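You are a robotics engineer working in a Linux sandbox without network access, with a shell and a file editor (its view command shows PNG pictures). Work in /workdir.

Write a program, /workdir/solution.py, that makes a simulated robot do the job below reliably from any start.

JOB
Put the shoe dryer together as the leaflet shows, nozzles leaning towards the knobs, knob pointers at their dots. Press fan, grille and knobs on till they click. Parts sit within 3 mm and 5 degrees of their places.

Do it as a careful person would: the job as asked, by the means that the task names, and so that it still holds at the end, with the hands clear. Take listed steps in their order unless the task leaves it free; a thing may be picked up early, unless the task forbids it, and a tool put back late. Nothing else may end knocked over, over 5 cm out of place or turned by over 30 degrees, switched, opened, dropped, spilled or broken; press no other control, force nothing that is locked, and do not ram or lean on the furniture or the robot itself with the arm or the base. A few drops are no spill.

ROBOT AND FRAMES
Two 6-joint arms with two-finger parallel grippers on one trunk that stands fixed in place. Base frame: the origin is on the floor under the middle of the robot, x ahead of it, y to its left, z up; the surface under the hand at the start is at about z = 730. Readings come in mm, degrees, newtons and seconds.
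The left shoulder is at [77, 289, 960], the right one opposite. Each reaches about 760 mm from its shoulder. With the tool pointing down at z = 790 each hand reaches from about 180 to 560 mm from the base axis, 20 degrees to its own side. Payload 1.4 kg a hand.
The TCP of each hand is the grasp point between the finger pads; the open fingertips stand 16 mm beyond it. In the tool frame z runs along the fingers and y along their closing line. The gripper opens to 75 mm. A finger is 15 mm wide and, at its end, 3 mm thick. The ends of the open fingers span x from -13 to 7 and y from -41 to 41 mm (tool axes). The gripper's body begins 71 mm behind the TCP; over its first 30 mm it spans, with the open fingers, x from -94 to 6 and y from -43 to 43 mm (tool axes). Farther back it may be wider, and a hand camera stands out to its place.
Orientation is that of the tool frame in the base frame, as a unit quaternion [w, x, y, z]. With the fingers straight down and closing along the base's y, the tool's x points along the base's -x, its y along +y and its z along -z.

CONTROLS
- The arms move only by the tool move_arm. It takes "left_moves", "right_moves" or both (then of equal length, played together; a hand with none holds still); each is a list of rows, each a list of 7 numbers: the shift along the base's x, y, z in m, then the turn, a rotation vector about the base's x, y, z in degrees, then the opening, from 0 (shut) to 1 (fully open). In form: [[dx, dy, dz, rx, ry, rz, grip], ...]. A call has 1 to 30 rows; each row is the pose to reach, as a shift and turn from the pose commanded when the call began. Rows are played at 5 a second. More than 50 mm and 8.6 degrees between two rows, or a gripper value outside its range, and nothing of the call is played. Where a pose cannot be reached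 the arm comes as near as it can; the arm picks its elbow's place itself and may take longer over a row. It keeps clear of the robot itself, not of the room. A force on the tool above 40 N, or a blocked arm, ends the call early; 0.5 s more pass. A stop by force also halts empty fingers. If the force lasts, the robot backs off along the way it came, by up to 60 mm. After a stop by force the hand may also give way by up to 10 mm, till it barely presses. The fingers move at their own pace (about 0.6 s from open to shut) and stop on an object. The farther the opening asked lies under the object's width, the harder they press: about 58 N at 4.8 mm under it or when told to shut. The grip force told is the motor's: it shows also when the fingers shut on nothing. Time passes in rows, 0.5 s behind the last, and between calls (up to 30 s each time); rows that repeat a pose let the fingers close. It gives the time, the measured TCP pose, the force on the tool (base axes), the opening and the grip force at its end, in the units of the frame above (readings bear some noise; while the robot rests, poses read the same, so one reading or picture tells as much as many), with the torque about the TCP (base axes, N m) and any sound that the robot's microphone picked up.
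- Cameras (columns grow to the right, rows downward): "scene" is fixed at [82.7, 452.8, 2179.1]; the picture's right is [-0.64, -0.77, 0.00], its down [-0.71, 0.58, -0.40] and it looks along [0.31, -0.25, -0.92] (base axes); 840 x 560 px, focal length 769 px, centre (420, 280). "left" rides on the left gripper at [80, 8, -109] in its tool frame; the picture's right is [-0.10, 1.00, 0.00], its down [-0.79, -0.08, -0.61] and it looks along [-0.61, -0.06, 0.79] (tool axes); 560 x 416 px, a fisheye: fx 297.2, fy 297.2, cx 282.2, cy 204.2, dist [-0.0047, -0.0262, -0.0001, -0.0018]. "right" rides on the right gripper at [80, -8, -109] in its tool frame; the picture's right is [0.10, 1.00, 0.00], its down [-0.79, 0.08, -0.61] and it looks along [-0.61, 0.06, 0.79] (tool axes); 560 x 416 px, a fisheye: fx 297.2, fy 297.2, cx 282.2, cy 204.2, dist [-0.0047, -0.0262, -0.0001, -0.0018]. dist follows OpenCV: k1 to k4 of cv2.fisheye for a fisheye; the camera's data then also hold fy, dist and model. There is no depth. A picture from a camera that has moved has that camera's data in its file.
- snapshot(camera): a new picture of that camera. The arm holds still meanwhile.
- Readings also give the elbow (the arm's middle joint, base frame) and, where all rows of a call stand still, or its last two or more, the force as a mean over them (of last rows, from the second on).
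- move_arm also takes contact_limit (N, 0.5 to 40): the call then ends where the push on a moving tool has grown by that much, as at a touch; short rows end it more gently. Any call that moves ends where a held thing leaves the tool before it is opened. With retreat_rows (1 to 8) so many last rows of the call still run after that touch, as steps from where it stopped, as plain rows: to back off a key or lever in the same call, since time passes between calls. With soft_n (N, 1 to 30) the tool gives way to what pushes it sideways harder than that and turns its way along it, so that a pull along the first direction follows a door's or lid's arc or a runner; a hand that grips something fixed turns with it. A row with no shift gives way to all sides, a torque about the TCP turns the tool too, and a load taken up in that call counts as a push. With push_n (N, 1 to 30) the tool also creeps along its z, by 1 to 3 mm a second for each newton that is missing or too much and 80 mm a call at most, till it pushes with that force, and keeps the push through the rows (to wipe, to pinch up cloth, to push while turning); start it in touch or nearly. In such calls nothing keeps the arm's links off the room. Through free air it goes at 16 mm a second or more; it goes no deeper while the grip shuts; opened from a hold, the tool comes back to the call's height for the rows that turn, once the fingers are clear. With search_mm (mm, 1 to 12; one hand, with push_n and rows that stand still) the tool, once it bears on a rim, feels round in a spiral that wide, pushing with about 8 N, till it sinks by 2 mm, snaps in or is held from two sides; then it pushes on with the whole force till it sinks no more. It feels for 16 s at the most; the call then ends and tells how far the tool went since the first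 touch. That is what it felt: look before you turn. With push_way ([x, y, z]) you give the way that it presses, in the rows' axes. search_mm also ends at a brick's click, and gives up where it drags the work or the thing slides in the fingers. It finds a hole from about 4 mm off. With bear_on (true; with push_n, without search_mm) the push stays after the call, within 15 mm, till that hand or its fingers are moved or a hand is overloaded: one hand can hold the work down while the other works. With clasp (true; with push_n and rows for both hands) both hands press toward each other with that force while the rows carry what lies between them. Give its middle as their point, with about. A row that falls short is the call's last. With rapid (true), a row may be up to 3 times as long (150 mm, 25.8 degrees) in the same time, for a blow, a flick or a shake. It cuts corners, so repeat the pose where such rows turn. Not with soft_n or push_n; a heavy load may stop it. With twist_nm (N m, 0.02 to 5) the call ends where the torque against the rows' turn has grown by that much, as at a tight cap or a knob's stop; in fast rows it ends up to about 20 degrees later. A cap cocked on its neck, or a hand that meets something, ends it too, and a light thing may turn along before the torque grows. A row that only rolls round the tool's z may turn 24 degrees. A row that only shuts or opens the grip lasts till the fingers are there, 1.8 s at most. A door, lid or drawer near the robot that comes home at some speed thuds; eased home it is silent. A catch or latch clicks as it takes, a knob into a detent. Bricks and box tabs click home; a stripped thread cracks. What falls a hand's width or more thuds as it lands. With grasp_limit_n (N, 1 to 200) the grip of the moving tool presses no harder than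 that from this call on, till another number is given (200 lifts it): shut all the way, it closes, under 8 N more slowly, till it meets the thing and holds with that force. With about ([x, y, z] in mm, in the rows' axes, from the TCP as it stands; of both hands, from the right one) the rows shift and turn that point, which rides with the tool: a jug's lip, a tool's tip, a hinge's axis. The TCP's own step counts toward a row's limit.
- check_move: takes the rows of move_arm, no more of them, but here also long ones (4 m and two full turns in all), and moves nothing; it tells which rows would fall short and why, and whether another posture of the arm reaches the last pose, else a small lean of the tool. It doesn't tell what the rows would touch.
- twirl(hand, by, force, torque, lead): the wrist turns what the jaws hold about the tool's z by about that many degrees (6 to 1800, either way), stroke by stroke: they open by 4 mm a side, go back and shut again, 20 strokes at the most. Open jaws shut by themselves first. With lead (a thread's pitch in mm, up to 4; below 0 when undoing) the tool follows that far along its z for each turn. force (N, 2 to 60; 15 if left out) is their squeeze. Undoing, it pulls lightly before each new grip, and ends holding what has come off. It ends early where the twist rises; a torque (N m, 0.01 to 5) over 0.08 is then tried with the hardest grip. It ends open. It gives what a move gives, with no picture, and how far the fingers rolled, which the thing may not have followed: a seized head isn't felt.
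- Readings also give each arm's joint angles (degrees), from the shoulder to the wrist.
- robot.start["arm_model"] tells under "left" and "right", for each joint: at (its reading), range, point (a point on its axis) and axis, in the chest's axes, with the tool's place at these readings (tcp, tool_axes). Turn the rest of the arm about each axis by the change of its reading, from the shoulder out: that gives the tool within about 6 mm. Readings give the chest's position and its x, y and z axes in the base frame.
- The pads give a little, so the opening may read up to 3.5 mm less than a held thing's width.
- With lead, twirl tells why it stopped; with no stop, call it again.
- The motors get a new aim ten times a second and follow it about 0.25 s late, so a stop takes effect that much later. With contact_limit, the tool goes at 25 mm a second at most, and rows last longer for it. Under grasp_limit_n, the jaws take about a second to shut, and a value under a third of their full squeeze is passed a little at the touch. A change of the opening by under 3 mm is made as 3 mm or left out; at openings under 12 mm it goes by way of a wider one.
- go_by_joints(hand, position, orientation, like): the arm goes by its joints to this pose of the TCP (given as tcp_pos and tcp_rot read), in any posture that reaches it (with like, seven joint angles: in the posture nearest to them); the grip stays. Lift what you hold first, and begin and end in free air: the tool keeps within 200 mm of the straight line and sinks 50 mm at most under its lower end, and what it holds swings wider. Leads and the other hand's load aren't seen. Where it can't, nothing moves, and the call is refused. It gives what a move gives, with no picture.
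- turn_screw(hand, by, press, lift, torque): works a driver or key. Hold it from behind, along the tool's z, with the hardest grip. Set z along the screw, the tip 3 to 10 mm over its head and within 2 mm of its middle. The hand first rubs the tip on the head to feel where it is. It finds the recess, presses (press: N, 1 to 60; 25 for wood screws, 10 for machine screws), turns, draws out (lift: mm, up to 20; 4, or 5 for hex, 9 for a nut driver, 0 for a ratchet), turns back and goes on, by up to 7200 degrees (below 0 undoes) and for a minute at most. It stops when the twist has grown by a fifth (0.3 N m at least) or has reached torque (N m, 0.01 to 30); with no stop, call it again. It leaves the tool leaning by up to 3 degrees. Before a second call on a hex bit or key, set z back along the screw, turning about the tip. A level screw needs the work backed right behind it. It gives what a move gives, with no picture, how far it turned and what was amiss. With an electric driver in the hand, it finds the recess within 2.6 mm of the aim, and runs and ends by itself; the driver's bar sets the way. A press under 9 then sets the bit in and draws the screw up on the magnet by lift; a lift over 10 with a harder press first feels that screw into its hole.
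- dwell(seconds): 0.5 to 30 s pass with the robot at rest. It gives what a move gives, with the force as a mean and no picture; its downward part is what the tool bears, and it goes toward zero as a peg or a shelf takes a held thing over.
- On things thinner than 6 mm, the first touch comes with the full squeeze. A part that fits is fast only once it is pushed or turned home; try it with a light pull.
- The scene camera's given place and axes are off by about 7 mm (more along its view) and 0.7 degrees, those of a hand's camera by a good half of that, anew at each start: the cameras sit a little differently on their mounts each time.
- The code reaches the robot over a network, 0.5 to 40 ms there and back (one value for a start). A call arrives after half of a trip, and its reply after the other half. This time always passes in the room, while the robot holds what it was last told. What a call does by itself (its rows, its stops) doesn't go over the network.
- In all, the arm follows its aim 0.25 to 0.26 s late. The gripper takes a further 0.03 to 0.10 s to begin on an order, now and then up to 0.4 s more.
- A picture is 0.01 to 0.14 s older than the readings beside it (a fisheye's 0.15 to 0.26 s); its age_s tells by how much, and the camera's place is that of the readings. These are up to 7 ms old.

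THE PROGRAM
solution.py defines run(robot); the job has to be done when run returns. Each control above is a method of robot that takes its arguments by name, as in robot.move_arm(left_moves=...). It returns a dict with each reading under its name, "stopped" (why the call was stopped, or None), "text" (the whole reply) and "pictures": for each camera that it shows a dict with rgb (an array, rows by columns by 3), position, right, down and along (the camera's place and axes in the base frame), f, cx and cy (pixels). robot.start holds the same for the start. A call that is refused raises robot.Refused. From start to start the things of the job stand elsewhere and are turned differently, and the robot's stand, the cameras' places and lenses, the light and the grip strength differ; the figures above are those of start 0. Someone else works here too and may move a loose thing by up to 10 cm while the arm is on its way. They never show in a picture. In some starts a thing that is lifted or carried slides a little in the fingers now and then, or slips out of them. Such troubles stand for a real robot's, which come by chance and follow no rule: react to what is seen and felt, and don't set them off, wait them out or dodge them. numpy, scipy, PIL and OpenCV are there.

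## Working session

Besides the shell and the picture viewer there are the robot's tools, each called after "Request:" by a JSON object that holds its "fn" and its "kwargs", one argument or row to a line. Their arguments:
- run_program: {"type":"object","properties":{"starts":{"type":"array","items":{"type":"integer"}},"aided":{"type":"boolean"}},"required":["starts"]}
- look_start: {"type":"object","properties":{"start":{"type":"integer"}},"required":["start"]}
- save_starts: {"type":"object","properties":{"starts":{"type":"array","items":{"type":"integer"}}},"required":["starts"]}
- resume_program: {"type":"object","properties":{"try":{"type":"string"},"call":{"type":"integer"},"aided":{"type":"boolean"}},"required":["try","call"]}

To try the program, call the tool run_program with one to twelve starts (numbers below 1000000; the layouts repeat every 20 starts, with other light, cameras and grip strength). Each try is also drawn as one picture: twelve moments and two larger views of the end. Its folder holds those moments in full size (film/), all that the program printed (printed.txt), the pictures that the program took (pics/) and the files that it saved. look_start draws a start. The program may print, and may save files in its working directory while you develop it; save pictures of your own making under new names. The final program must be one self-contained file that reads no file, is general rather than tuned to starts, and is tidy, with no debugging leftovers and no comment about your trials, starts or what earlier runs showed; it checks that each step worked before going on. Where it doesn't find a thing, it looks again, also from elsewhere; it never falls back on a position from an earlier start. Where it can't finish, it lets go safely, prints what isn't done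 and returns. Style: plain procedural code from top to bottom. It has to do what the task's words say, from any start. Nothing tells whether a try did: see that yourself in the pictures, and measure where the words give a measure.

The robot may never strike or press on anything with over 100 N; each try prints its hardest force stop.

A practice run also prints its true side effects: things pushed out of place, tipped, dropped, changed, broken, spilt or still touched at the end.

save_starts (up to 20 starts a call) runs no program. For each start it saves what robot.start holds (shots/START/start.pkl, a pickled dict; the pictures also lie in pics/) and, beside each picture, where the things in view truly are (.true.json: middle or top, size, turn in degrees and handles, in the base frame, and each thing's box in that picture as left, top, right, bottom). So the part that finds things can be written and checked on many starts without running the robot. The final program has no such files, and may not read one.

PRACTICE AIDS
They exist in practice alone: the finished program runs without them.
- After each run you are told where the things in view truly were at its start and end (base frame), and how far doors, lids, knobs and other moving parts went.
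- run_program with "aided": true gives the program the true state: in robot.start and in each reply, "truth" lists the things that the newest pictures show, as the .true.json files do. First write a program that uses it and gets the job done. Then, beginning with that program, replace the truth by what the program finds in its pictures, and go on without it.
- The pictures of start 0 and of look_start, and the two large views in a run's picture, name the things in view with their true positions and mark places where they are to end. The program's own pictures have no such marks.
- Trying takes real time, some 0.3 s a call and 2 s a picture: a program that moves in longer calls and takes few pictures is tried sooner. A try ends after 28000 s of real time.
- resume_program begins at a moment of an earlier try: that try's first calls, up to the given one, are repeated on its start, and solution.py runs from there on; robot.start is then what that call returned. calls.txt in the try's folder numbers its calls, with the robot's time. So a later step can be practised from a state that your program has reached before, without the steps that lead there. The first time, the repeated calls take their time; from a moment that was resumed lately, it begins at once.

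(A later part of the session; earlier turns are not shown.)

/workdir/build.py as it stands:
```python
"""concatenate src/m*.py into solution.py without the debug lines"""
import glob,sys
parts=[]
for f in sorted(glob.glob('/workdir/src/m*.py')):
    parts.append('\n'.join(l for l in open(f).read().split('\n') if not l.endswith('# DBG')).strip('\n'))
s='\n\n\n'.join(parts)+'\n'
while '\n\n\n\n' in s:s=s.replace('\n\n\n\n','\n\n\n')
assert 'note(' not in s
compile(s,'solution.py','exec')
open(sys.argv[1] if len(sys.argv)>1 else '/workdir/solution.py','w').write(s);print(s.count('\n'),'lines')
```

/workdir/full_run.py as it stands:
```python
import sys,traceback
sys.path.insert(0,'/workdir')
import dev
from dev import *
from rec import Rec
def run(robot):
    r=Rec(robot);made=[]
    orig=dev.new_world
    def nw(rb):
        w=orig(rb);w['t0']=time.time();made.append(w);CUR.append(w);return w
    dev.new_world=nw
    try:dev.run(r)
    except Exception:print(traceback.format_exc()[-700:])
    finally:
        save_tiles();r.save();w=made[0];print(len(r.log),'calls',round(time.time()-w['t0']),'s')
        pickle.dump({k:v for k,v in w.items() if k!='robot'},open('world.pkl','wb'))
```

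```bash
cd /workdir; wc -l src/*.py dev.py stub.py build.py; cat stub.py; cat dev.py
```

```text
    99 src/m01_geometry.py
   101 src/m02_camera.py
   113 src/m03_kit.py
   248 src/m04_arm.py
   120 src/m05_shapes.py
   216 src/m06_travel.py
   380 src/m07_seeing.py
   386 src/m08_planning.py
   209 src/m09_finding.py
   242 src/m10_handling.py
   148 src/m11_job.py
    82 dev.py
     2 stub.py
    10 build.py
  2356 total
import sys;sys.path.insert(0,"/workdir")
from full_run import run
"""load src modules into one namespace for offline work"""
import glob,sys,pickle,time,json
import numpy as np
np.set_printoptions(precision=2,suppress=True,linewidth=170)
for _f in sorted(glob.glob('/workdir/src/m*.py')):
    exec(compile(open(_f).read(),_f,'exec'))
def mont(ims,cols,out,scale=1,labels=None):
    ims=[cv2.resize(i,None,fx=scale,fy=scale,interpolation=cv2.INTER_CUBIC if scale>1 else cv2.INTER_AREA) if scale!=1 else i.copy() for i in ims]
    H=max(i.shape[0] for i in ims);W=max(i.shape[1] for i in ims)
    rows=(len(ims)+cols-1)//cols;M=np.zeros((rows*H,cols*W,3),np.uint8)
    for k,i in enumerate(ims):
        y,x=k//cols*H,k%cols*W;M[y:y+i.shape[0],x:x+i.shape[1]]=i
        if labels is not None: cv2.putText(M,str(labels[k]),(x+4,y+14),0,0.45,(0,255,255),1)
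    cv2.imwrite(out,M)
def bgr(v):return np.ascontiguousarray(np.clip(v['rgb'],0,255).astype(np.uint8)[...,::-1])
SURVEYS={int(f.split('start')[1].split('/')[0]):f for f in sorted(glob.glob('/workdir/runs/008_*/log.pkl')+glob.glob('/workdir/runs/010_*/log.pkl')+glob.glob('/workdir/runs/*/survey.pkl'))}
def load(s):
    d=pickle.load(open(SURVEYS[s],'rb'))
    for v in d['views']:v['rgb']=v['rgb'].astype(np.float32);v['open']=v['open'].astype(np.float32)
    for a in d['arms']:
        set_calibration(a,a['calibration']);a['drift']=np.eye(4);a['aim']=a['joints'];a['tcp seen']=[]
        a['sightings']=[q if len(q)==3 else (solve_joints(a['side'],links(a['side'],q[0])[-1]@q[1]),q[2],q[3]) for q in a['sightings']]
    o=np.mean([inv(a['stand'])[:3,3] for a in d['arms']],0);d['origin']=np.array([round((o[0]-399)/50)*50+399,round((o[1]+59)/50)*50-59,799.])
    T={}
    for f in glob.glob(f'/workdir/shots/{s%20}/pics/*.true.json'):
        for t in json.load(open(f))['things']:T[tuple(t['centre'])]=dict(t,c=np.array(t['centre'])-d['origin'])
    d['truth']=list(T.values());return d
HC=np.array([[90,120,140],[255,255,255],[190,170,190],[30,30,30],[200,200,0],[0,200,0],[0,255,255],[0,130,255],[0,0,230],[255,60,0]],np.uint8)
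def hueim(v):return HC[v['hues']]*(v['open'][...,None]>0)
def prep(d):
    for v in d['views']:v['arm']=0 if any(np.allclose(v['joints'],q[0],atol=1) for q in d['arms'][0]['sightings']) else 1 if any(np.allclose(v['joints'],q[0],atol=1) for q in d['arms'][1]['sightings']) else int(np.argmin([norm(gap(tool_pose(a,v['joints'])@a['mount'],v['pose'])) for a in d['arms']]))
    for k,a in enumerate(d['arms']):
        c=np.median(np.vstack([board_colours(v) for v in d['views'] if v['arm']==k]),0);a['tint']=c/c[1]
    for v in d['views']:label_hues(v,d['arms'][v['arm']]['tint'],[])
    d['leaflet']=find_leaflet(d['views'],np.random.default_rng(0))
    for v in d['views']:label_hues(v,d['arms'][v['arm']]['tint'],d['leaflet'])
    return d
TN={'fan grille':'grille','charcoal cartridge':'cartridge','dryer nozzle':'nozzle'}
def bbox_centre(kind,pose):
    P=SHAPES[kind]['edges'][:,:3];return carry(pose,(P.min(0)+P.max(0))/2)
def tilt_of(pose):return np.degrees(np.arccos(np.clip(pose[2,2],-1,1)))
def tile(v,kind,pose,size=130,screens=[]):
    sh=SHAPES[kind];P=edge_evidence(v,sh,pose,2,screens);uv=project(v,P[0]);al=project(v,carry(pose,sh['inside']))
    c=(al.max(0)+al.min(0))/2;w=int(min((al.max(0)-al.min(0)).max(),300)*.65)+5
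    t=cv2.resize(cv2.getRectSubPix(bgr(v),(2*w,2*w),(float(np.clip(c[0],0,559)),float(np.clip(c[1],0,415)))),(size,size),interpolation=cv2.INTER_CUBIC)
    for u,ok in zip((uv-np.clip(c,0,[559,415]))*size/(2*w)+size/2-.5,P[3]):cv2.circle(t,(int(round(u[0])),int(round(u[1]))),0,(255,0,255) if ok else (0,255,255),-1)
    return t
def tile2(v,kind,pose,size=260,screens=[],reach=2):
    sh=SHAPES[kind];P=edge_evidence(v,sh,pose,reach,screens);uv=project(v,P[0]);al=project(v,carry(pose,sh['inside']))
    c=np.clip((al.max(0)+al.min(0))/2,0,[559,415]);w=int(min((al.max(0)-al.min(0)).max(),300)*.65)+5
    t=cv2.resize(cv2.getRectSubPix(bgr(v),(2*w,2*w),(float(c[0]),float(c[1]))),(size,size),interpolation=cv2.INTER_CUBIC)
    if len(uv):
        n=unit((project(v,P[0]+0.05*unit(P[2]))-uv))
        for u,u2,ok in zip((uv-c)*size/(2*w)+size/2-.5,(uv+n*P[1][:,None]-c)*size/(2*w)+size/2-.5,P[3]):
            if ok:cv2.line(t,tuple(np.round(u).astype(int)),tuple(np.round(u2).astype(int)),(255,0,255),1)
            cv2.circle(t,tuple(np.round(u).astype(int)),0,(0,0,255) if ok else (0,255,255),-1)
    return t
def world_after_survey(robot,s):
    d=prep(load(s));F,leaf=pickle.load(open(f'/workdir/tmp/found{s}.pkl','rb'))
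    w={'robot':robot,'arms':d['arms'],'parts':[],'unseen':[],'leaflet':leaf,'heard':[],'random':np.random.default_rng(0),'t0':time.time()}
    for k in SHAPES:w['parts']+=[dict(f) for f in F if f['kind']==k][:COUNTS.get(k,1)]
    if robot is not None:note_readings(w,robot.start)
    for a in w['arms']:a['aim']=a['joints']
    return w,d
LOG=[];TILES=[];CUR=[]
def fmt(x):
    if isinstance(x,(list,tuple,np.ndarray)) and len(x) and not isinstance(x[0],str):return '['+' '.join('%.1f'%v for v in np.ravel(x))+']'
    return '%.2f'%x if isinstance(x,(float,np.floating)) else str(x)
def note(tag,view,kind,pose,*rest):
    line=f"{tag} {fmt(kind)} "+' '.join(fmt(r) for r in rest)
    if view is not None:
        if CUR and getattr(CUR[0]['robot'],'truth',None):
            o=np.mean([inv(a['stand'])[:3,3] for a in CUR[0]['arms']],0);o=np.array([round((o[0]-399)/50)*50+399,round((o[1]+59)/50)*50-59,799.])
            c=bbox_centre(kind,pose);T=[dict(t,c=np.array(t['centre'])-o) for t in CUR[0]['robot'].truth if TN.get(t['name'],t['name'])==kind]
            if T:
                t=min(T,key=lambda t:norm(t['c']-c));view['truth']=t;line+=f" ERR{fmt(c-t['c'])} tilt {tilt_of(pose):.0f}/{t['tilt']}"
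        line+=f' #{len(TILES)}';TILES.append((tag,kind,pose,{k:(v.round().astype(np.uint8) if k in('rgb','open') else v) for k,v in view.items() if k not in('light','pale','arm')}))
    with open('notes.txt','a') as f:f.write(line+'\n')
def save_tiles():pickle.dump(TILES,open('tiles.pkl','wb'))
def full_view(v):return dict(v,rgb=v['rgb'].astype(np.float32),open=v['open'].astype(np.float32))
def truth_of(robot,origin,name,near):
    robot.snapshot(camera='scene')
```

```bash
cd /workdir; cat src/m04_arm.py src/m06_travel.py
```

```text
# ---------------------------------------------------------------- the arms

SIDES = {'left': 1, 'right': -1}
JOINT_LOW = np.array([-148, -88, 34, -88, -88, -118.0])
JOINT_HIGH = np.array([148, 118, 175, 88, 88, 118.0])
COLUMN = (60, 300, 960)
SHOULDER, UPPER_ARM, FOREARM, ELBOW_BEND, WRIST = 20, 264, 252.24, 13.76, 74
TCP = np.array([44, 0, 166.3])
FULL_OPENING = 75
DOWN = rot(Y, 180)
CALIBRATION_SPREAD = np.array([200, 200, 10, 0.5, 0.5, 3] + [3.0] * 6 + [4.0] * 3 + [0.35] * 3)
FINGER_ERROR = np.array([0.45, 0.25, 1.0])
MODEL_ERROR = inv(spread(0.6, 0.13))
STIFFNESS = np.radians([80, 80, 80, 10, 10, 10])
SLACK = np.array([0.2, 0.45, 0.5, 0.4, 0.2, 0.3])


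def links(side, joints):
    """Poses of the elbow, the wrist's two joints and the TCP in the robot's frame."""
    a = np.moveaxis(np.asarray(joints, float), -1, 0)
    elbow = (shift(COLUMN[X], side * COLUMN[Y], COLUMN[Z]) @ rot(Z, a[0]) @ shift(x=SHOULDER)
             @ rot(Y, a[1]) @ shift(z=UPPER_ARM))
    wrist = elbow @ rot(Y, a[2] - ELBOW_BEND) @ shift(z=FOREARM)
    hand = wrist @ rot(Y, a[3] + ELBOW_BEND) @ shift(z=WRIST)
    return elbow, wrist, hand, hand @ rot(X, a[4]) @ rot(Z, a[5]) @ shift(*TCP)


def tool_pose(arm, joints):
    """Where the tool truly is in the kit frame when the joints read so."""
    return arm['root'] @ links(arm['side'], joints + arm['offsets'])[-1]


def solve_joints(side, poses):
    """Joint angles for tool poses in the robot's frame; NaN where the arm is too short."""
    hand = poses[..., :3, 3] - poses[..., :3, :3] @ TCP - np.multiply(COLUMN, [1, side, 1])
    yaw = np.degrees(np.arctan2(hand[..., Y], hand[..., X]))
    local = rot(Z, -yaw) @ poses
    pitch = np.arctan2(local[..., X, Z], local[..., Z, Z]) % (2 * np.pi)
    swing = -np.degrees(np.arcsin(np.clip(local[..., Y, Z], -1, 1)))
    roll = np.degrees(np.arctan2(local[..., Y, X], local[..., Y, Y]))
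    out = np.hypot(hand[..., X], hand[..., Y]) - SHOULDER - WRIST * np.sin(pitch)
    up = hand[..., Z] - WRIST * np.cos(pitch)
    cosine = (out ** 2 + up ** 2 - UPPER_ARM ** 2 - FOREARM ** 2) / (2 * UPPER_ARM * FOREARM)
    bend = np.arccos(np.where(np.abs(cosine) < 1, cosine, np.nan))
    lift = np.degrees(np.arctan2(out, up) - np.arctan2(FOREARM * np.sin(bend), UPPER_ARM + FOREARM * np.cos(bend)))
    elbow = np.degrees(bend) + ELBOW_BEND
    return np.stack([yaw, lift, elbow, np.degrees(pitch) - lift - elbow, swing, roll], -1)


def joints_for(arm, poses):
    """The joint readings that put the tool at these kit-frame poses."""
    return solve_joints(arm['side'], inv(arm['root']) @ poses) - arm['offsets']


def joint_room(arm, poses):
    """Degrees left to the nearest limit, for the joints as read and as they truly stand; -99 out of reach."""
    both = np.stack([joints_for(arm, poses), solve_joints(arm['side'], inv(arm['stand']) @ poses)])
    return np.nan_to_num(np.minimum(both - JOINT_LOW, JOINT_HIGH - both).min((0, -1)), nan=-99)


def note_readings(world, reply):
    """Keep the readings; the joint angles are worked out from the tool's pose, which is read more finely."""
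    for arm in world['arms']:
        hand, side = arm['name'], arm['side']
        q = reply[hand + '_joint angles']
        w, x, y, z = reply[hand + '_tcp_rot']
        coarse = np.array([-side * q[0], q[1], q[3], q[4], -side * (q[5] - 90), -side * q[6]])
        fine = solve_joints(side, frame(Rotation.from_quat([x, y, z, w]).as_matrix(), reply[hand + '_tcp_pos']))
        arm['joints'] = fine if np.abs(fine - coarse).max() < 2 else coarse
        arm['width'] = reply[hand + '_gripper_width']
        arm['force'] = np.array(reply.get(hand + '_mean force', reply[hand + '_ft_force']))
    return reply


def tool_now(arm):
    """The tool's pose, put right by what the arm's last picture showed."""
    return arm['drift'] @ tool_pose(arm, arm['joints'])


def joints_near(arm, poses):
    """As joints_for, for poses close to where the arm's last picture was taken."""
    return joints_for(arm, inv(arm['drift']) @ poses)


def camera_pose(picture):
    axes = np.transpose([picture['right'], picture['down'], picture['along']])
    return frame(Rotation.from_matrix(axes).as_matrix(), picture['position'])


def set_calibration(arm, values):
    arm['calibration'] = values
    arm['root'] = inv(nudge(arm['kit guess'], values[:6]))
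    arm['offsets'] = values[6:12]
    arm['mount'] = nudge(arm['given mount'], values[12:])
    usual = np.array([-15 * arm['side'], 40, 80, 55, 0, 0])
    read = arm['root'] @ links(arm['side'], usual)[-1]
    arm['stand'] = shift(*gap(read, tool_pose(arm, usual))[:3]) @ arm['root']


def new_world(robot):
    world = {'robot': robot, 'arms': [{'name': hand, 'side': side} for hand, side in SIDES.items()], 'parts': [],
             'unseen': [], 'leaflet': [], 'heard': [], 'random': np.random.default_rng(0)}
    note_readings(world, robot.start)
    for arm in world['arms']:
        arm['given mount'] = inv(links(arm['side'], arm['joints'])[-1]) @ camera_pose(robot.start['pictures'][arm['name']])
        arm['aim'] = arm['joints']
        arm['kit guess'] = shift(470, 0, 730 - TABLE)
        arm['opening'], arm['sightings'], arm['held'], arm['drift'] = FULL_OPENING, [], None, np.eye(4)
        arm['tcp seen'] = []
        set_calibration(arm, np.zeros(18))
    return world


def calibrate(arm):
    """Fit the arm's place, joint offsets and camera mount to the camera poses found from the kit's edges."""
    joints, seen, weights = (np.array(column) for column in zip(*arm['sightings'][-60:]))

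    def misfit(values):
        set_calibration(arm, values)
        errors = np.einsum('nij,nj->ni', weights, gap(tool_pose(arm, joints) @ arm['mount'], seen))
        errors /= (1 + np.sum(errors ** 2, 1, keepdims=True) / 25) ** 0.25
        fingers = [carry(arm['mount'], point) / FINGER_ERROR for point in arm['tcp seen']]
        return np.concatenate([errors.ravel(), *fingers, values / CALIBRATION_SPREAD])

    set_calibration(arm, least_squares(misfit, arm['calibration'], x_scale=CALIBRATION_SPREAD, max_nfev=20).x)


def find_fingers(arm, views):
    """Learn where the camera sees the TCP, from the mean of pictures taken with the gripper open."""
    view, edges = dict(views[0], pose=arm['mount']), finger_edges(arm['width'])
    image = np.log(np.mean([view['rgb'] for view in views], (0, 3)) + 10).astype(np.float32)
    for reach in (8, 5, 3, 2):
        pixels, normals, slopes = edge_geometry(view, edges[:, :3], edges[:, 3:])
        offsets = np.arange(-reach - 1.25, reach + 1.3, 0.5)
        profile = sample(image, pixels[:, None] + offsets[:, None] * normals[:, None])
        offsets = (offsets[3:] + offsets[:-3]) / 2
        found, strength = best_peak(profile[:, :-3] - profile[:, 3:], offsets, np.exp(-0.5 * (offsets / reach) ** 2))
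        rows, found = np.hstack([-slopes, 0 * slopes])[strength > 0.12], found[strength > 0.12]
        step, _ = robust_step(rows, found, reach / 4, spread(3, 1), gap(view['pose'], arm['mount']))
        view['pose'] = nudge(view['pose'], step)
    note('fingers', None, arm['name'], None, gap(arm['mount'], view['pose'])[:3], int(np.sum(np.abs(found - rows @ step) < 1)))  # DBG
    if np.sum(np.abs(found - rows @ step) < 1) > len(edges) / 2:
        arm['tcp seen'] = [inv(view['pose'])[:3, 3]]
        calibrate(arm)


def play(world, arm, joint_path, go_on=False):
    """Send the arm through these joint readings, one row each. True if nothing stopped it.

    The rows count from where the arm stands, which cancels its sag; with go_on, from where it was last sent.
    """
    if not np.isfinite(joint_path).all():
        return False
    poses = links(arm['side'], np.vstack([arm['aim'] if go_on else arm['joints'], joint_path]))[-1]
    rows = [[*(step[:3] / 1000), *step[3:], arm['opening'] / FULL_OPENING] for step in gap(poses[0], poses[1:])]
    try:
        reply = note_readings(world, world['robot'].move_arm(**{arm['name'] + '_moves': np.round(rows, 6).tolist()}))
    except world['robot'].Refused as refusal:
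        print('A move was refused:', refusal)
        return False
    note('STOP', None, arm['name'], None, reply['stopped'], tool_now(arm)[:3, 3], arm['force'], [l for l in reply['text'].split('\n') if 'reach' in l][:1]) if reply['stopped'] or 'out of reach' in reply['text'] else 0  # DBG
    arm['aim'] = arm['joints'] if reply['stopped'] else joint_path[-1]
    world['heard'] += re.findall('heard: (.*)', reply['text'])
    return not reply['stopped'] and 'out of reach' not in reply['text']


def follow(world, arm, waypoints, pace=1.0):
    """Go through joint waypoints, easing in and out. True if nothing stopped the arm."""
    corners = np.vstack([arm['joints'], waypoints])
    fine = np.vstack([corners[:1]] + [np.linspace(a, b, 41)[1:] for a, b in zip(corners, corners[1:])])
    poses = links(arm['side'], fine)[-1]
    steps = gap(poses[:-1], poses[1:])
    effort = np.max([norm(steps[:, :3], axis=1) / 42, norm(steps[:, 3:], axis=1) / 7.5,
                     np.abs(np.diff(fine, axis=0)).max(1) / 9], 0)
    covered = np.concatenate([[0], np.cumsum(effort + 1e-9)]) / pace
    count = int(covered[-1] + 2)
    speeds = np.minimum(np.minimum(np.arange(count) + 1.0, np.arange(count, 0, -1.0) - 0.3), 2)
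    marks = np.cumsum(speeds) / speeds.sum() * covered[-1]
    path = np.transpose([np.interp(marks, covered, fine[:, k]) for k in range(6)])
    path = np.vstack([path, path[-1], path[-1]])
    return all(play(world, arm, path[first:first + 30], first > 0) for first in range(0, len(path), 30))


def settle(world, arm, pose, way=UP, within=0.5):
    """Bring the tool to rest at the pose from the side of way, so that each joint's friction acts alike each time."""
    goal = joints_near(arm, pose)
    back = joints_near(arm, shift(*(6 * way)) @ pose) - goal
    back = np.copysign(np.maximum(np.abs(back), 2.5 * SLACK), back)
    for _ in range(4):
        if not play(world, arm, goal + np.outer([1, 1, 0.5, 0.15, 0], back)):
            return False
        error = gap(tool_now(arm), pose)
        if norm(np.cross(error[:3], way)) < within and abs(error[:3] @ way) < 2 * within and norm(error[3:]) < within:
            break
    arm['aim'] = arm['joints'] - SLACK * np.sign(back)
    return True


def straight(world, arm, pose, step=10.0):
    """Move the tool along a straight line, so many mm a row. True if nothing stopped it."""
    start = tool_now(arm)
    way = gap(start, pose)
    count = min(int(max(norm(way[:3]) / step, norm(way[3:]) / 3)) + 1, 29)
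    shares = np.append(np.arange(1, count + 1) / count, 1)
    return play(world, arm, joints_near(arm, np.array([nudge(start, way * share) for share in shares])))


def leaning(arm, joints, force, point):
    """How far past these joint readings the arm is to be sent to put a force (N) on a kit-frame point."""
    tool = tool_pose(arm, joints)
    speeds = carry(tool_pose(arm, joints + 0.01 * np.eye(6)) @ inv(tool), [point])[:, 0] - point
    return speeds @ force / 1000 / np.radians(0.01) / STIFFNESS


def set_opening(world, arm, opening):
    arm['opening'] = float(np.clip(opening, 0, FULL_OPENING))
    return play(world, arm, [arm['aim']] * 2, True)


def take_view(world, arm):
    """A picture from the arm's camera, posed by the arm's calibration."""
    picture = world['robot'].snapshot(camera=arm['name'])['pictures'][arm['name']]
    joints = solve_joints(arm['side'], camera_pose(picture) @ inv(arm['given mount']))
    joints = joints if np.abs(joints - arm['joints']).max() < 2 else arm['joints']
    tool = tool_pose(arm, joints)
    view = {'rgb': cv2.GaussianBlur(picture['rgb'].astype(np.float32), (0, 0), 0.6), 'pose': tool @ arm['mount'],
            'focal': np.array([picture['f'], picture['fy']]), 'centre': np.array([picture['cx'], picture['cy']]),
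            'dist': picture['dist'], 'joints': joints}
    view['open'] = open_area(view, tool, arm['width'])
    return view


def anchor(arm, view, reaches, screens):
    """Fit the view to the kit's edges and, if they match, learn from it. True if they did."""
    expected = view['pose']
    information, matched, share = fit_camera(view, reaches, screens)
    if matched < 40 or share < 0.4:
        view['pose'] = expected
        return False
    weights = np.linalg.cholesky(inv(inv(information + spread(15, 4)) + MODEL_ERROR)).T
    arm['sightings'].append((view['joints'], view['pose'], weights))
    calibrate(arm)
    expected = tool_pose(arm, view['joints']) @ arm['mount']
    step = np.linalg.solve(information + inv(MODEL_ERROR), information @ gap(expected, view['pose']))
    view['pose'] = nudge(expected, step)
    return True


# ---------------------------------------------------------------- keeping clear and getting about

HAND_SPHERES = np.array([[x, y, -70, 16] for x in (-81, -56, -31, -7) for y in (-31, -10, 10, 31)]
                        + [[-44, 0, -105, 34], [-44, 0, -135, 36], [-44, 0, -168, 55]]
                        + [[82, y, -121, 21.5] for y in (-8, 8)] + [[x, 0, -122, 15] for x in (-5, 15, 35, 55)], float)
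WRIST_SPHERES = np.array([[-42, 0, 0, 42], [-72, 0, 0, 42]], float)
FOREARM_SPHERES = np.array([[0, 0, -back, 50] for back in range(0, 201, 50)] + [[0, 0, -FOREARM, 65]])
LIFTS = (0, 8, 18, 32)
AIM = unit(np.array([-0.3, 0, 0.95]))


def gripper_spheres(opening):
    """Rows of (x, y, z, radius) that cover the gripper in its tool frame."""
    rows = []
    for z in (14.5, 9, 3, -4, -12, -21, -32, -45, -58):
        front, back, inner, outer = (np.interp(-z, -FINGER_Z, sizes)
                                     for sizes in (FINGER_FRONT, FINGER_BACK, FINGER_INNER, FINGER_OUTER))
        radius = (outer - inner) / 2
        for x in np.linspace(back + radius, front - radius, int((front - back) / (5 + radius)) + 2):
            rows += [[x, side * (opening / 2 + inner + radius), z, radius] for side in (1, -1)]
    return np.vstack([rows, HAND_SPHERES])


def sphere_clearance(poses, spheres, solids, enough=40):
    """Least room between the spheres, carried by each pose, and the solids."""
    middle = (spheres[:, :3].max(0) + spheres[:, :3].min(0)) / 2
    span = np.max(norm(spheres[:, :3] - middle, axis=1) + spheres[:, 3])
    centres, hubs = carry(poses, spheres[:, :3]), carry(poses, [middle])[:, 0]
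    room = np.full(len(poses), float(enough))
    for body in solids:
        near = np.flatnonzero(distance_to(body, hubs) - span < np.maximum(room, 0) - 1e9 * (room < -8))
        if len(near):
            room[near] = np.minimum(room[near], np.min(distance_to(body, centres[near]) - spheres[:, 3], 1))
    return room


def arm_clearance(arm, joints, spheres, solids, enough=40):
    """Least room of the gripper's spheres, the wrist and the forearm, for each set of joint readings."""
    elbow, wrist, hand, tool = (arm['root'] @ link for link in links(arm['side'], joints + arm['offsets']))
    bodies = ((tool, spheres, solids), (hand, WRIST_SPHERES, solids), (wrist, FOREARM_SPHERES, solids),
              (inv(elbow) @ tool, spheres, [solid(0, 0, 46, 46, -330, 0, 46)]))
    return np.min([sphere_clearance(*body, enough) for body in bodies], 0)


def robot_shelf(arm):
    columns = [solid(COLUMN[X], side * COLUMN[Y], 60, 60, 860, 1010, 60) for side in (1, -1)]
    return moved(arm['stand'], [solid(0, 0, 178, 448, 783, 870)] + columns)


def parking(arm):
    return np.array([62.0 * arm['side'], -20, 120, 65, 0, 0])


def loose_solids(world, without=()):
    """Solids of the leaflet and of the parts whose places are known."""
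    solids = list(world['leaflet'])
    for part in world['parts']:
        if not any(part is other for other in without):
            solids += moved(part['pose'], SHAPES[part['kind']]['solids'])
    return solids


def parked_solids(arm):
    _, wrist, hand, tool = (arm['root'] @ link for link in links(arm['side'], parking(arm) + arm['offsets']))
    return (moved(wrist, [solid(0, 0, 55, 55, -300, 50)]) + moved(hand, [solid(-57, 0, 57, 42, -42, 42)])
            + moved(tool, [solid(8, 0, 108, 55, -220, 20)]))


def obstacles(world, arm, without=()):
    others = [body for other in world['arms'] if other is not arm for body in parked_solids(other)]
    return GROUND + FIXTURES + WALLS + CLOTH + robot_shelf(arm) + others + world['unseen'] + loose_solids(world, without)


def load_spheres(arm):
    """The gripper's spheres as it is now, with those of the part it holds."""
    spheres = gripper_spheres(arm['width'])
    if arm['held'] is None:
        return spheres
    load = SHAPES[arm['held']['kind']]['spheres']
    return np.vstack([spheres, np.column_stack([carry(arm['in hand'], load[:, :3]), load[:, 3]])])


def travel(world, arm, goal, margin=14):
    """Take the arm to the goal joint readings along a free way. True if it got there."""
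    solids, spheres, start = obstacles(world, arm, [arm['held']]), load_spheres(arm), arm['joints']
    ends = tool_pose(arm, np.array([start, goal]))[:, :3, 3]
    at_ends = arm_clearance(arm, np.array([start, goal]), spheres, solids)
    known = {}

    def is_free(a, b):
        key = a.tobytes() + b.tobytes()
        if key not in known:
            path = np.linspace(a, b, int(np.abs(b - a) @ [1, 1, 0.8, 0.5, 0.4, 0.3] / 1.2) + 2)
            away = norm(tool_pose(arm, path)[:, None, :3, 3] - ends, axis=2)
            needed = np.minimum(margin, np.min(at_ends - 1.5 + 0.12 * away, 1))
            known[key] = np.all(arm_clearance(arm, path, spheres, solids) > needed)
        return known[key]

    raised = [[end - [0, lift, 0, 0, 0, 0] for lift in LIFTS] for end in (start, goal)]
    routes = sorted(([start, a, b, goal] for a in raised[0] for b in raised[1]), key=lambda r: -r[1][1] - r[2][1])
    for wide in np.repeat([8, 16, 30], 40):
        a, b = (np.clip(end + world['random'].normal([0, -wide, 0, 0, 0, 0], wide), JOINT_LOW + 3, JOINT_HIGH - 3)
                for end in (start, goal))
        routes.append([start, a, b, goal])
    for route in routes:
        if is_free(*route[:2]) and is_free(*route[2:]) and is_free(*route[1:3]):
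            return follow(world, arm, route[1:], pace=1.0 if arm['held'] is None else 0.8)
    return False


def park(world, arm):
    """Get an arm out of the way, beside its shoulder."""
    return np.abs(arm['joints'] - parking(arm)).max() < 3 or travel(world, arm, parking(arm))


def use_arm(world, arm):
    for other in world['arms']:
        if other is not arm:
            park(world, other)


def viewpoints(world, arm, targets, distances, count):
    """Random free postures from which the arm's camera is aimed at one of the targets."""
    random = world['random']
    aimed = rot(Y, np.degrees(np.arctan2(-AIM[X], AIM[Z]))) @ shift(*-arm['mount'][:3, 3])
    poses = (shift(*targets[random.integers(len(targets), size=count)].T) @ rot(Z, random.uniform(0, 360, count))
             @ rot(Y, 180 - 58 * np.sqrt(random.random(count))) @ rot(Z, random.uniform(0, 360, count))
             @ shift(z=-random.uniform(*distances, count)) @ aimed)
    joints = joints_for(arm, poses[joint_room(arm, poses) > 8])
    joints = joints[(np.abs(joints[:, 0] - 10 * arm['side']) < 65) & (np.abs(joints[:, 4]) < 60)]
    return joints[arm_clearance(arm, joints, load_spheres(arm), obstacles(world, arm)) > 20]


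def choose_views(world, arms, points, distances, count, earlier=(), without=()):
    """Postures (arm, joints) that together show the points from near and from many sides."""
    choices = [(arm, joints) for arm in arms for joints in viewpoints(world, arm, points, distances, 2500)[:250]]
    if not choices:
        return []
    screens = FIXTURES + robot_shelf(arms[0]) + loose_solids(world, without)
    cameras = np.array([tool_pose(arm, joints) @ arm['mount'] for arm, joints in choices] + list(earlier))
    local = carry(inv(cameras), points)
    across, down = (np.degrees(np.arctan2(local[..., k], np.hypot(local[..., 1 - k], local[..., Z]))) for k in (X, Y))
    seen = (local[..., Z] > 0) & (np.hypot(across, 1.2 * down) < 47) & (down > -35) & (down < 0.6 * np.abs(across) - 9)
    for k, camera in enumerate(cameras):
        seen[k, seen[k]] = ~hidden(camera[:3, 3], points[seen[k]], screens)
    rays = cameras[:, None, :3, 3] - points
    worth = seen * np.minimum(distances[0] / norm(rays, axis=2), 1) * np.minimum(unit(rays)[..., Z] / 0.7, 1)
    novelty, need = np.full(seen.shape, 45.0), np.ones(len(points))
    picked = list(range(len(choices), len(cameras)))
    for turn in range(len(earlier) + count):
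        if turn == len(picked):
            gain = (worth * novelty * need).sum(1)[:len(choices)]
            effort = [np.abs(joints - arm['joints']).max() for arm, joints in choices]
            picked.append(int(np.argmax(gain / (1 + np.array(effort) / 900))))
        k = picked[turn]
        novelty = np.where(seen[k], np.minimum(novelty, angle_between(rays, rays[k])), novelty)
        need *= 1 - 0.5 * worth[k]
    return [choices[k] for k in dict.fromkeys(picked[len(earlier):])]


def in_short_order(choices):
    """The postures arm by arm, each followed by its nearest."""
    ordered, waiting = [], list(choices)
    while waiting:
        arm, joints = ordered[-1] if ordered else (waiting[0][0], waiting[0][0]['joints'])
        costs = [np.abs(j - joints).max() if a is arm else 999 + np.abs(j - a['joints']).max() for a, j in waiting]
        ordered.append(waiting.pop(int(np.argmin(costs))))
    return ordered


def look(world, arm):
    view = take_view(world, arm)
    if arm['held'] is not None:
        arm['held']['pose'] = tool_pose(arm, arm['joints']) @ arm['in hand']
    view['anchored'] = anchor(arm, view, (4, 2.5, 1.5), robot_shelf(arm) + loose_solids(world))
    view['arm'] = arm
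    arm['drift'] = view['pose'] @ inv(tool_pose(arm, view['joints']) @ arm['mount'])
    if 'tint' in arm:
        label_hues(view, arm['tint'], world['leaflet'])
    return view


def look_from(world, choices):
    views = []
    for arm, joints in in_short_order(choices):
        use_arm(world, arm)
        if travel(world, arm, joints):
            views.append(look(world, arm))
    return views


def find_kit(world, arm):
    """Calibrate an arm against the base from a ring of postures above it. True if the base was found."""
    use_arm(world, arm)
    for x, y in ((0, 0), (0, 130), (0, -130), (110, 0), (-110, 0)):
        pose = shift(x - 70, y, 175) @ rot(Y, -15) @ DOWN
        if joint_room(arm, pose) > 5 and follow(world, arm, [joints_for(arm, pose)]):
            view = take_view(world, arm)
            view['pose'], quality = find_base(view)
            if quality > 0.45 and anchor(arm, view, (8, 5, 3, 2, 1.5), []):
                break
    else:
        return False
    points = np.array([[x, y, 0.0] for x in (-60, 0, 60) for y in (-100, 0, 100)])
    views = [view]
    for _, joints in in_short_order(choose_views(world, [arm], points, (230, 300), 6, [view['pose']])):
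        if travel(world, arm, joints, margin=30):
            view = take_view(world, arm)
            pose, quality = find_base(view)
            view['pose'] = pose if quality > 0.45 else view['pose']
            anchor(arm, view, (8, 5, 3, 2, 1.5), [])
            views.append(view)
    find_fingers(arm, views)
    return len(arm['sightings']) >= 4
```

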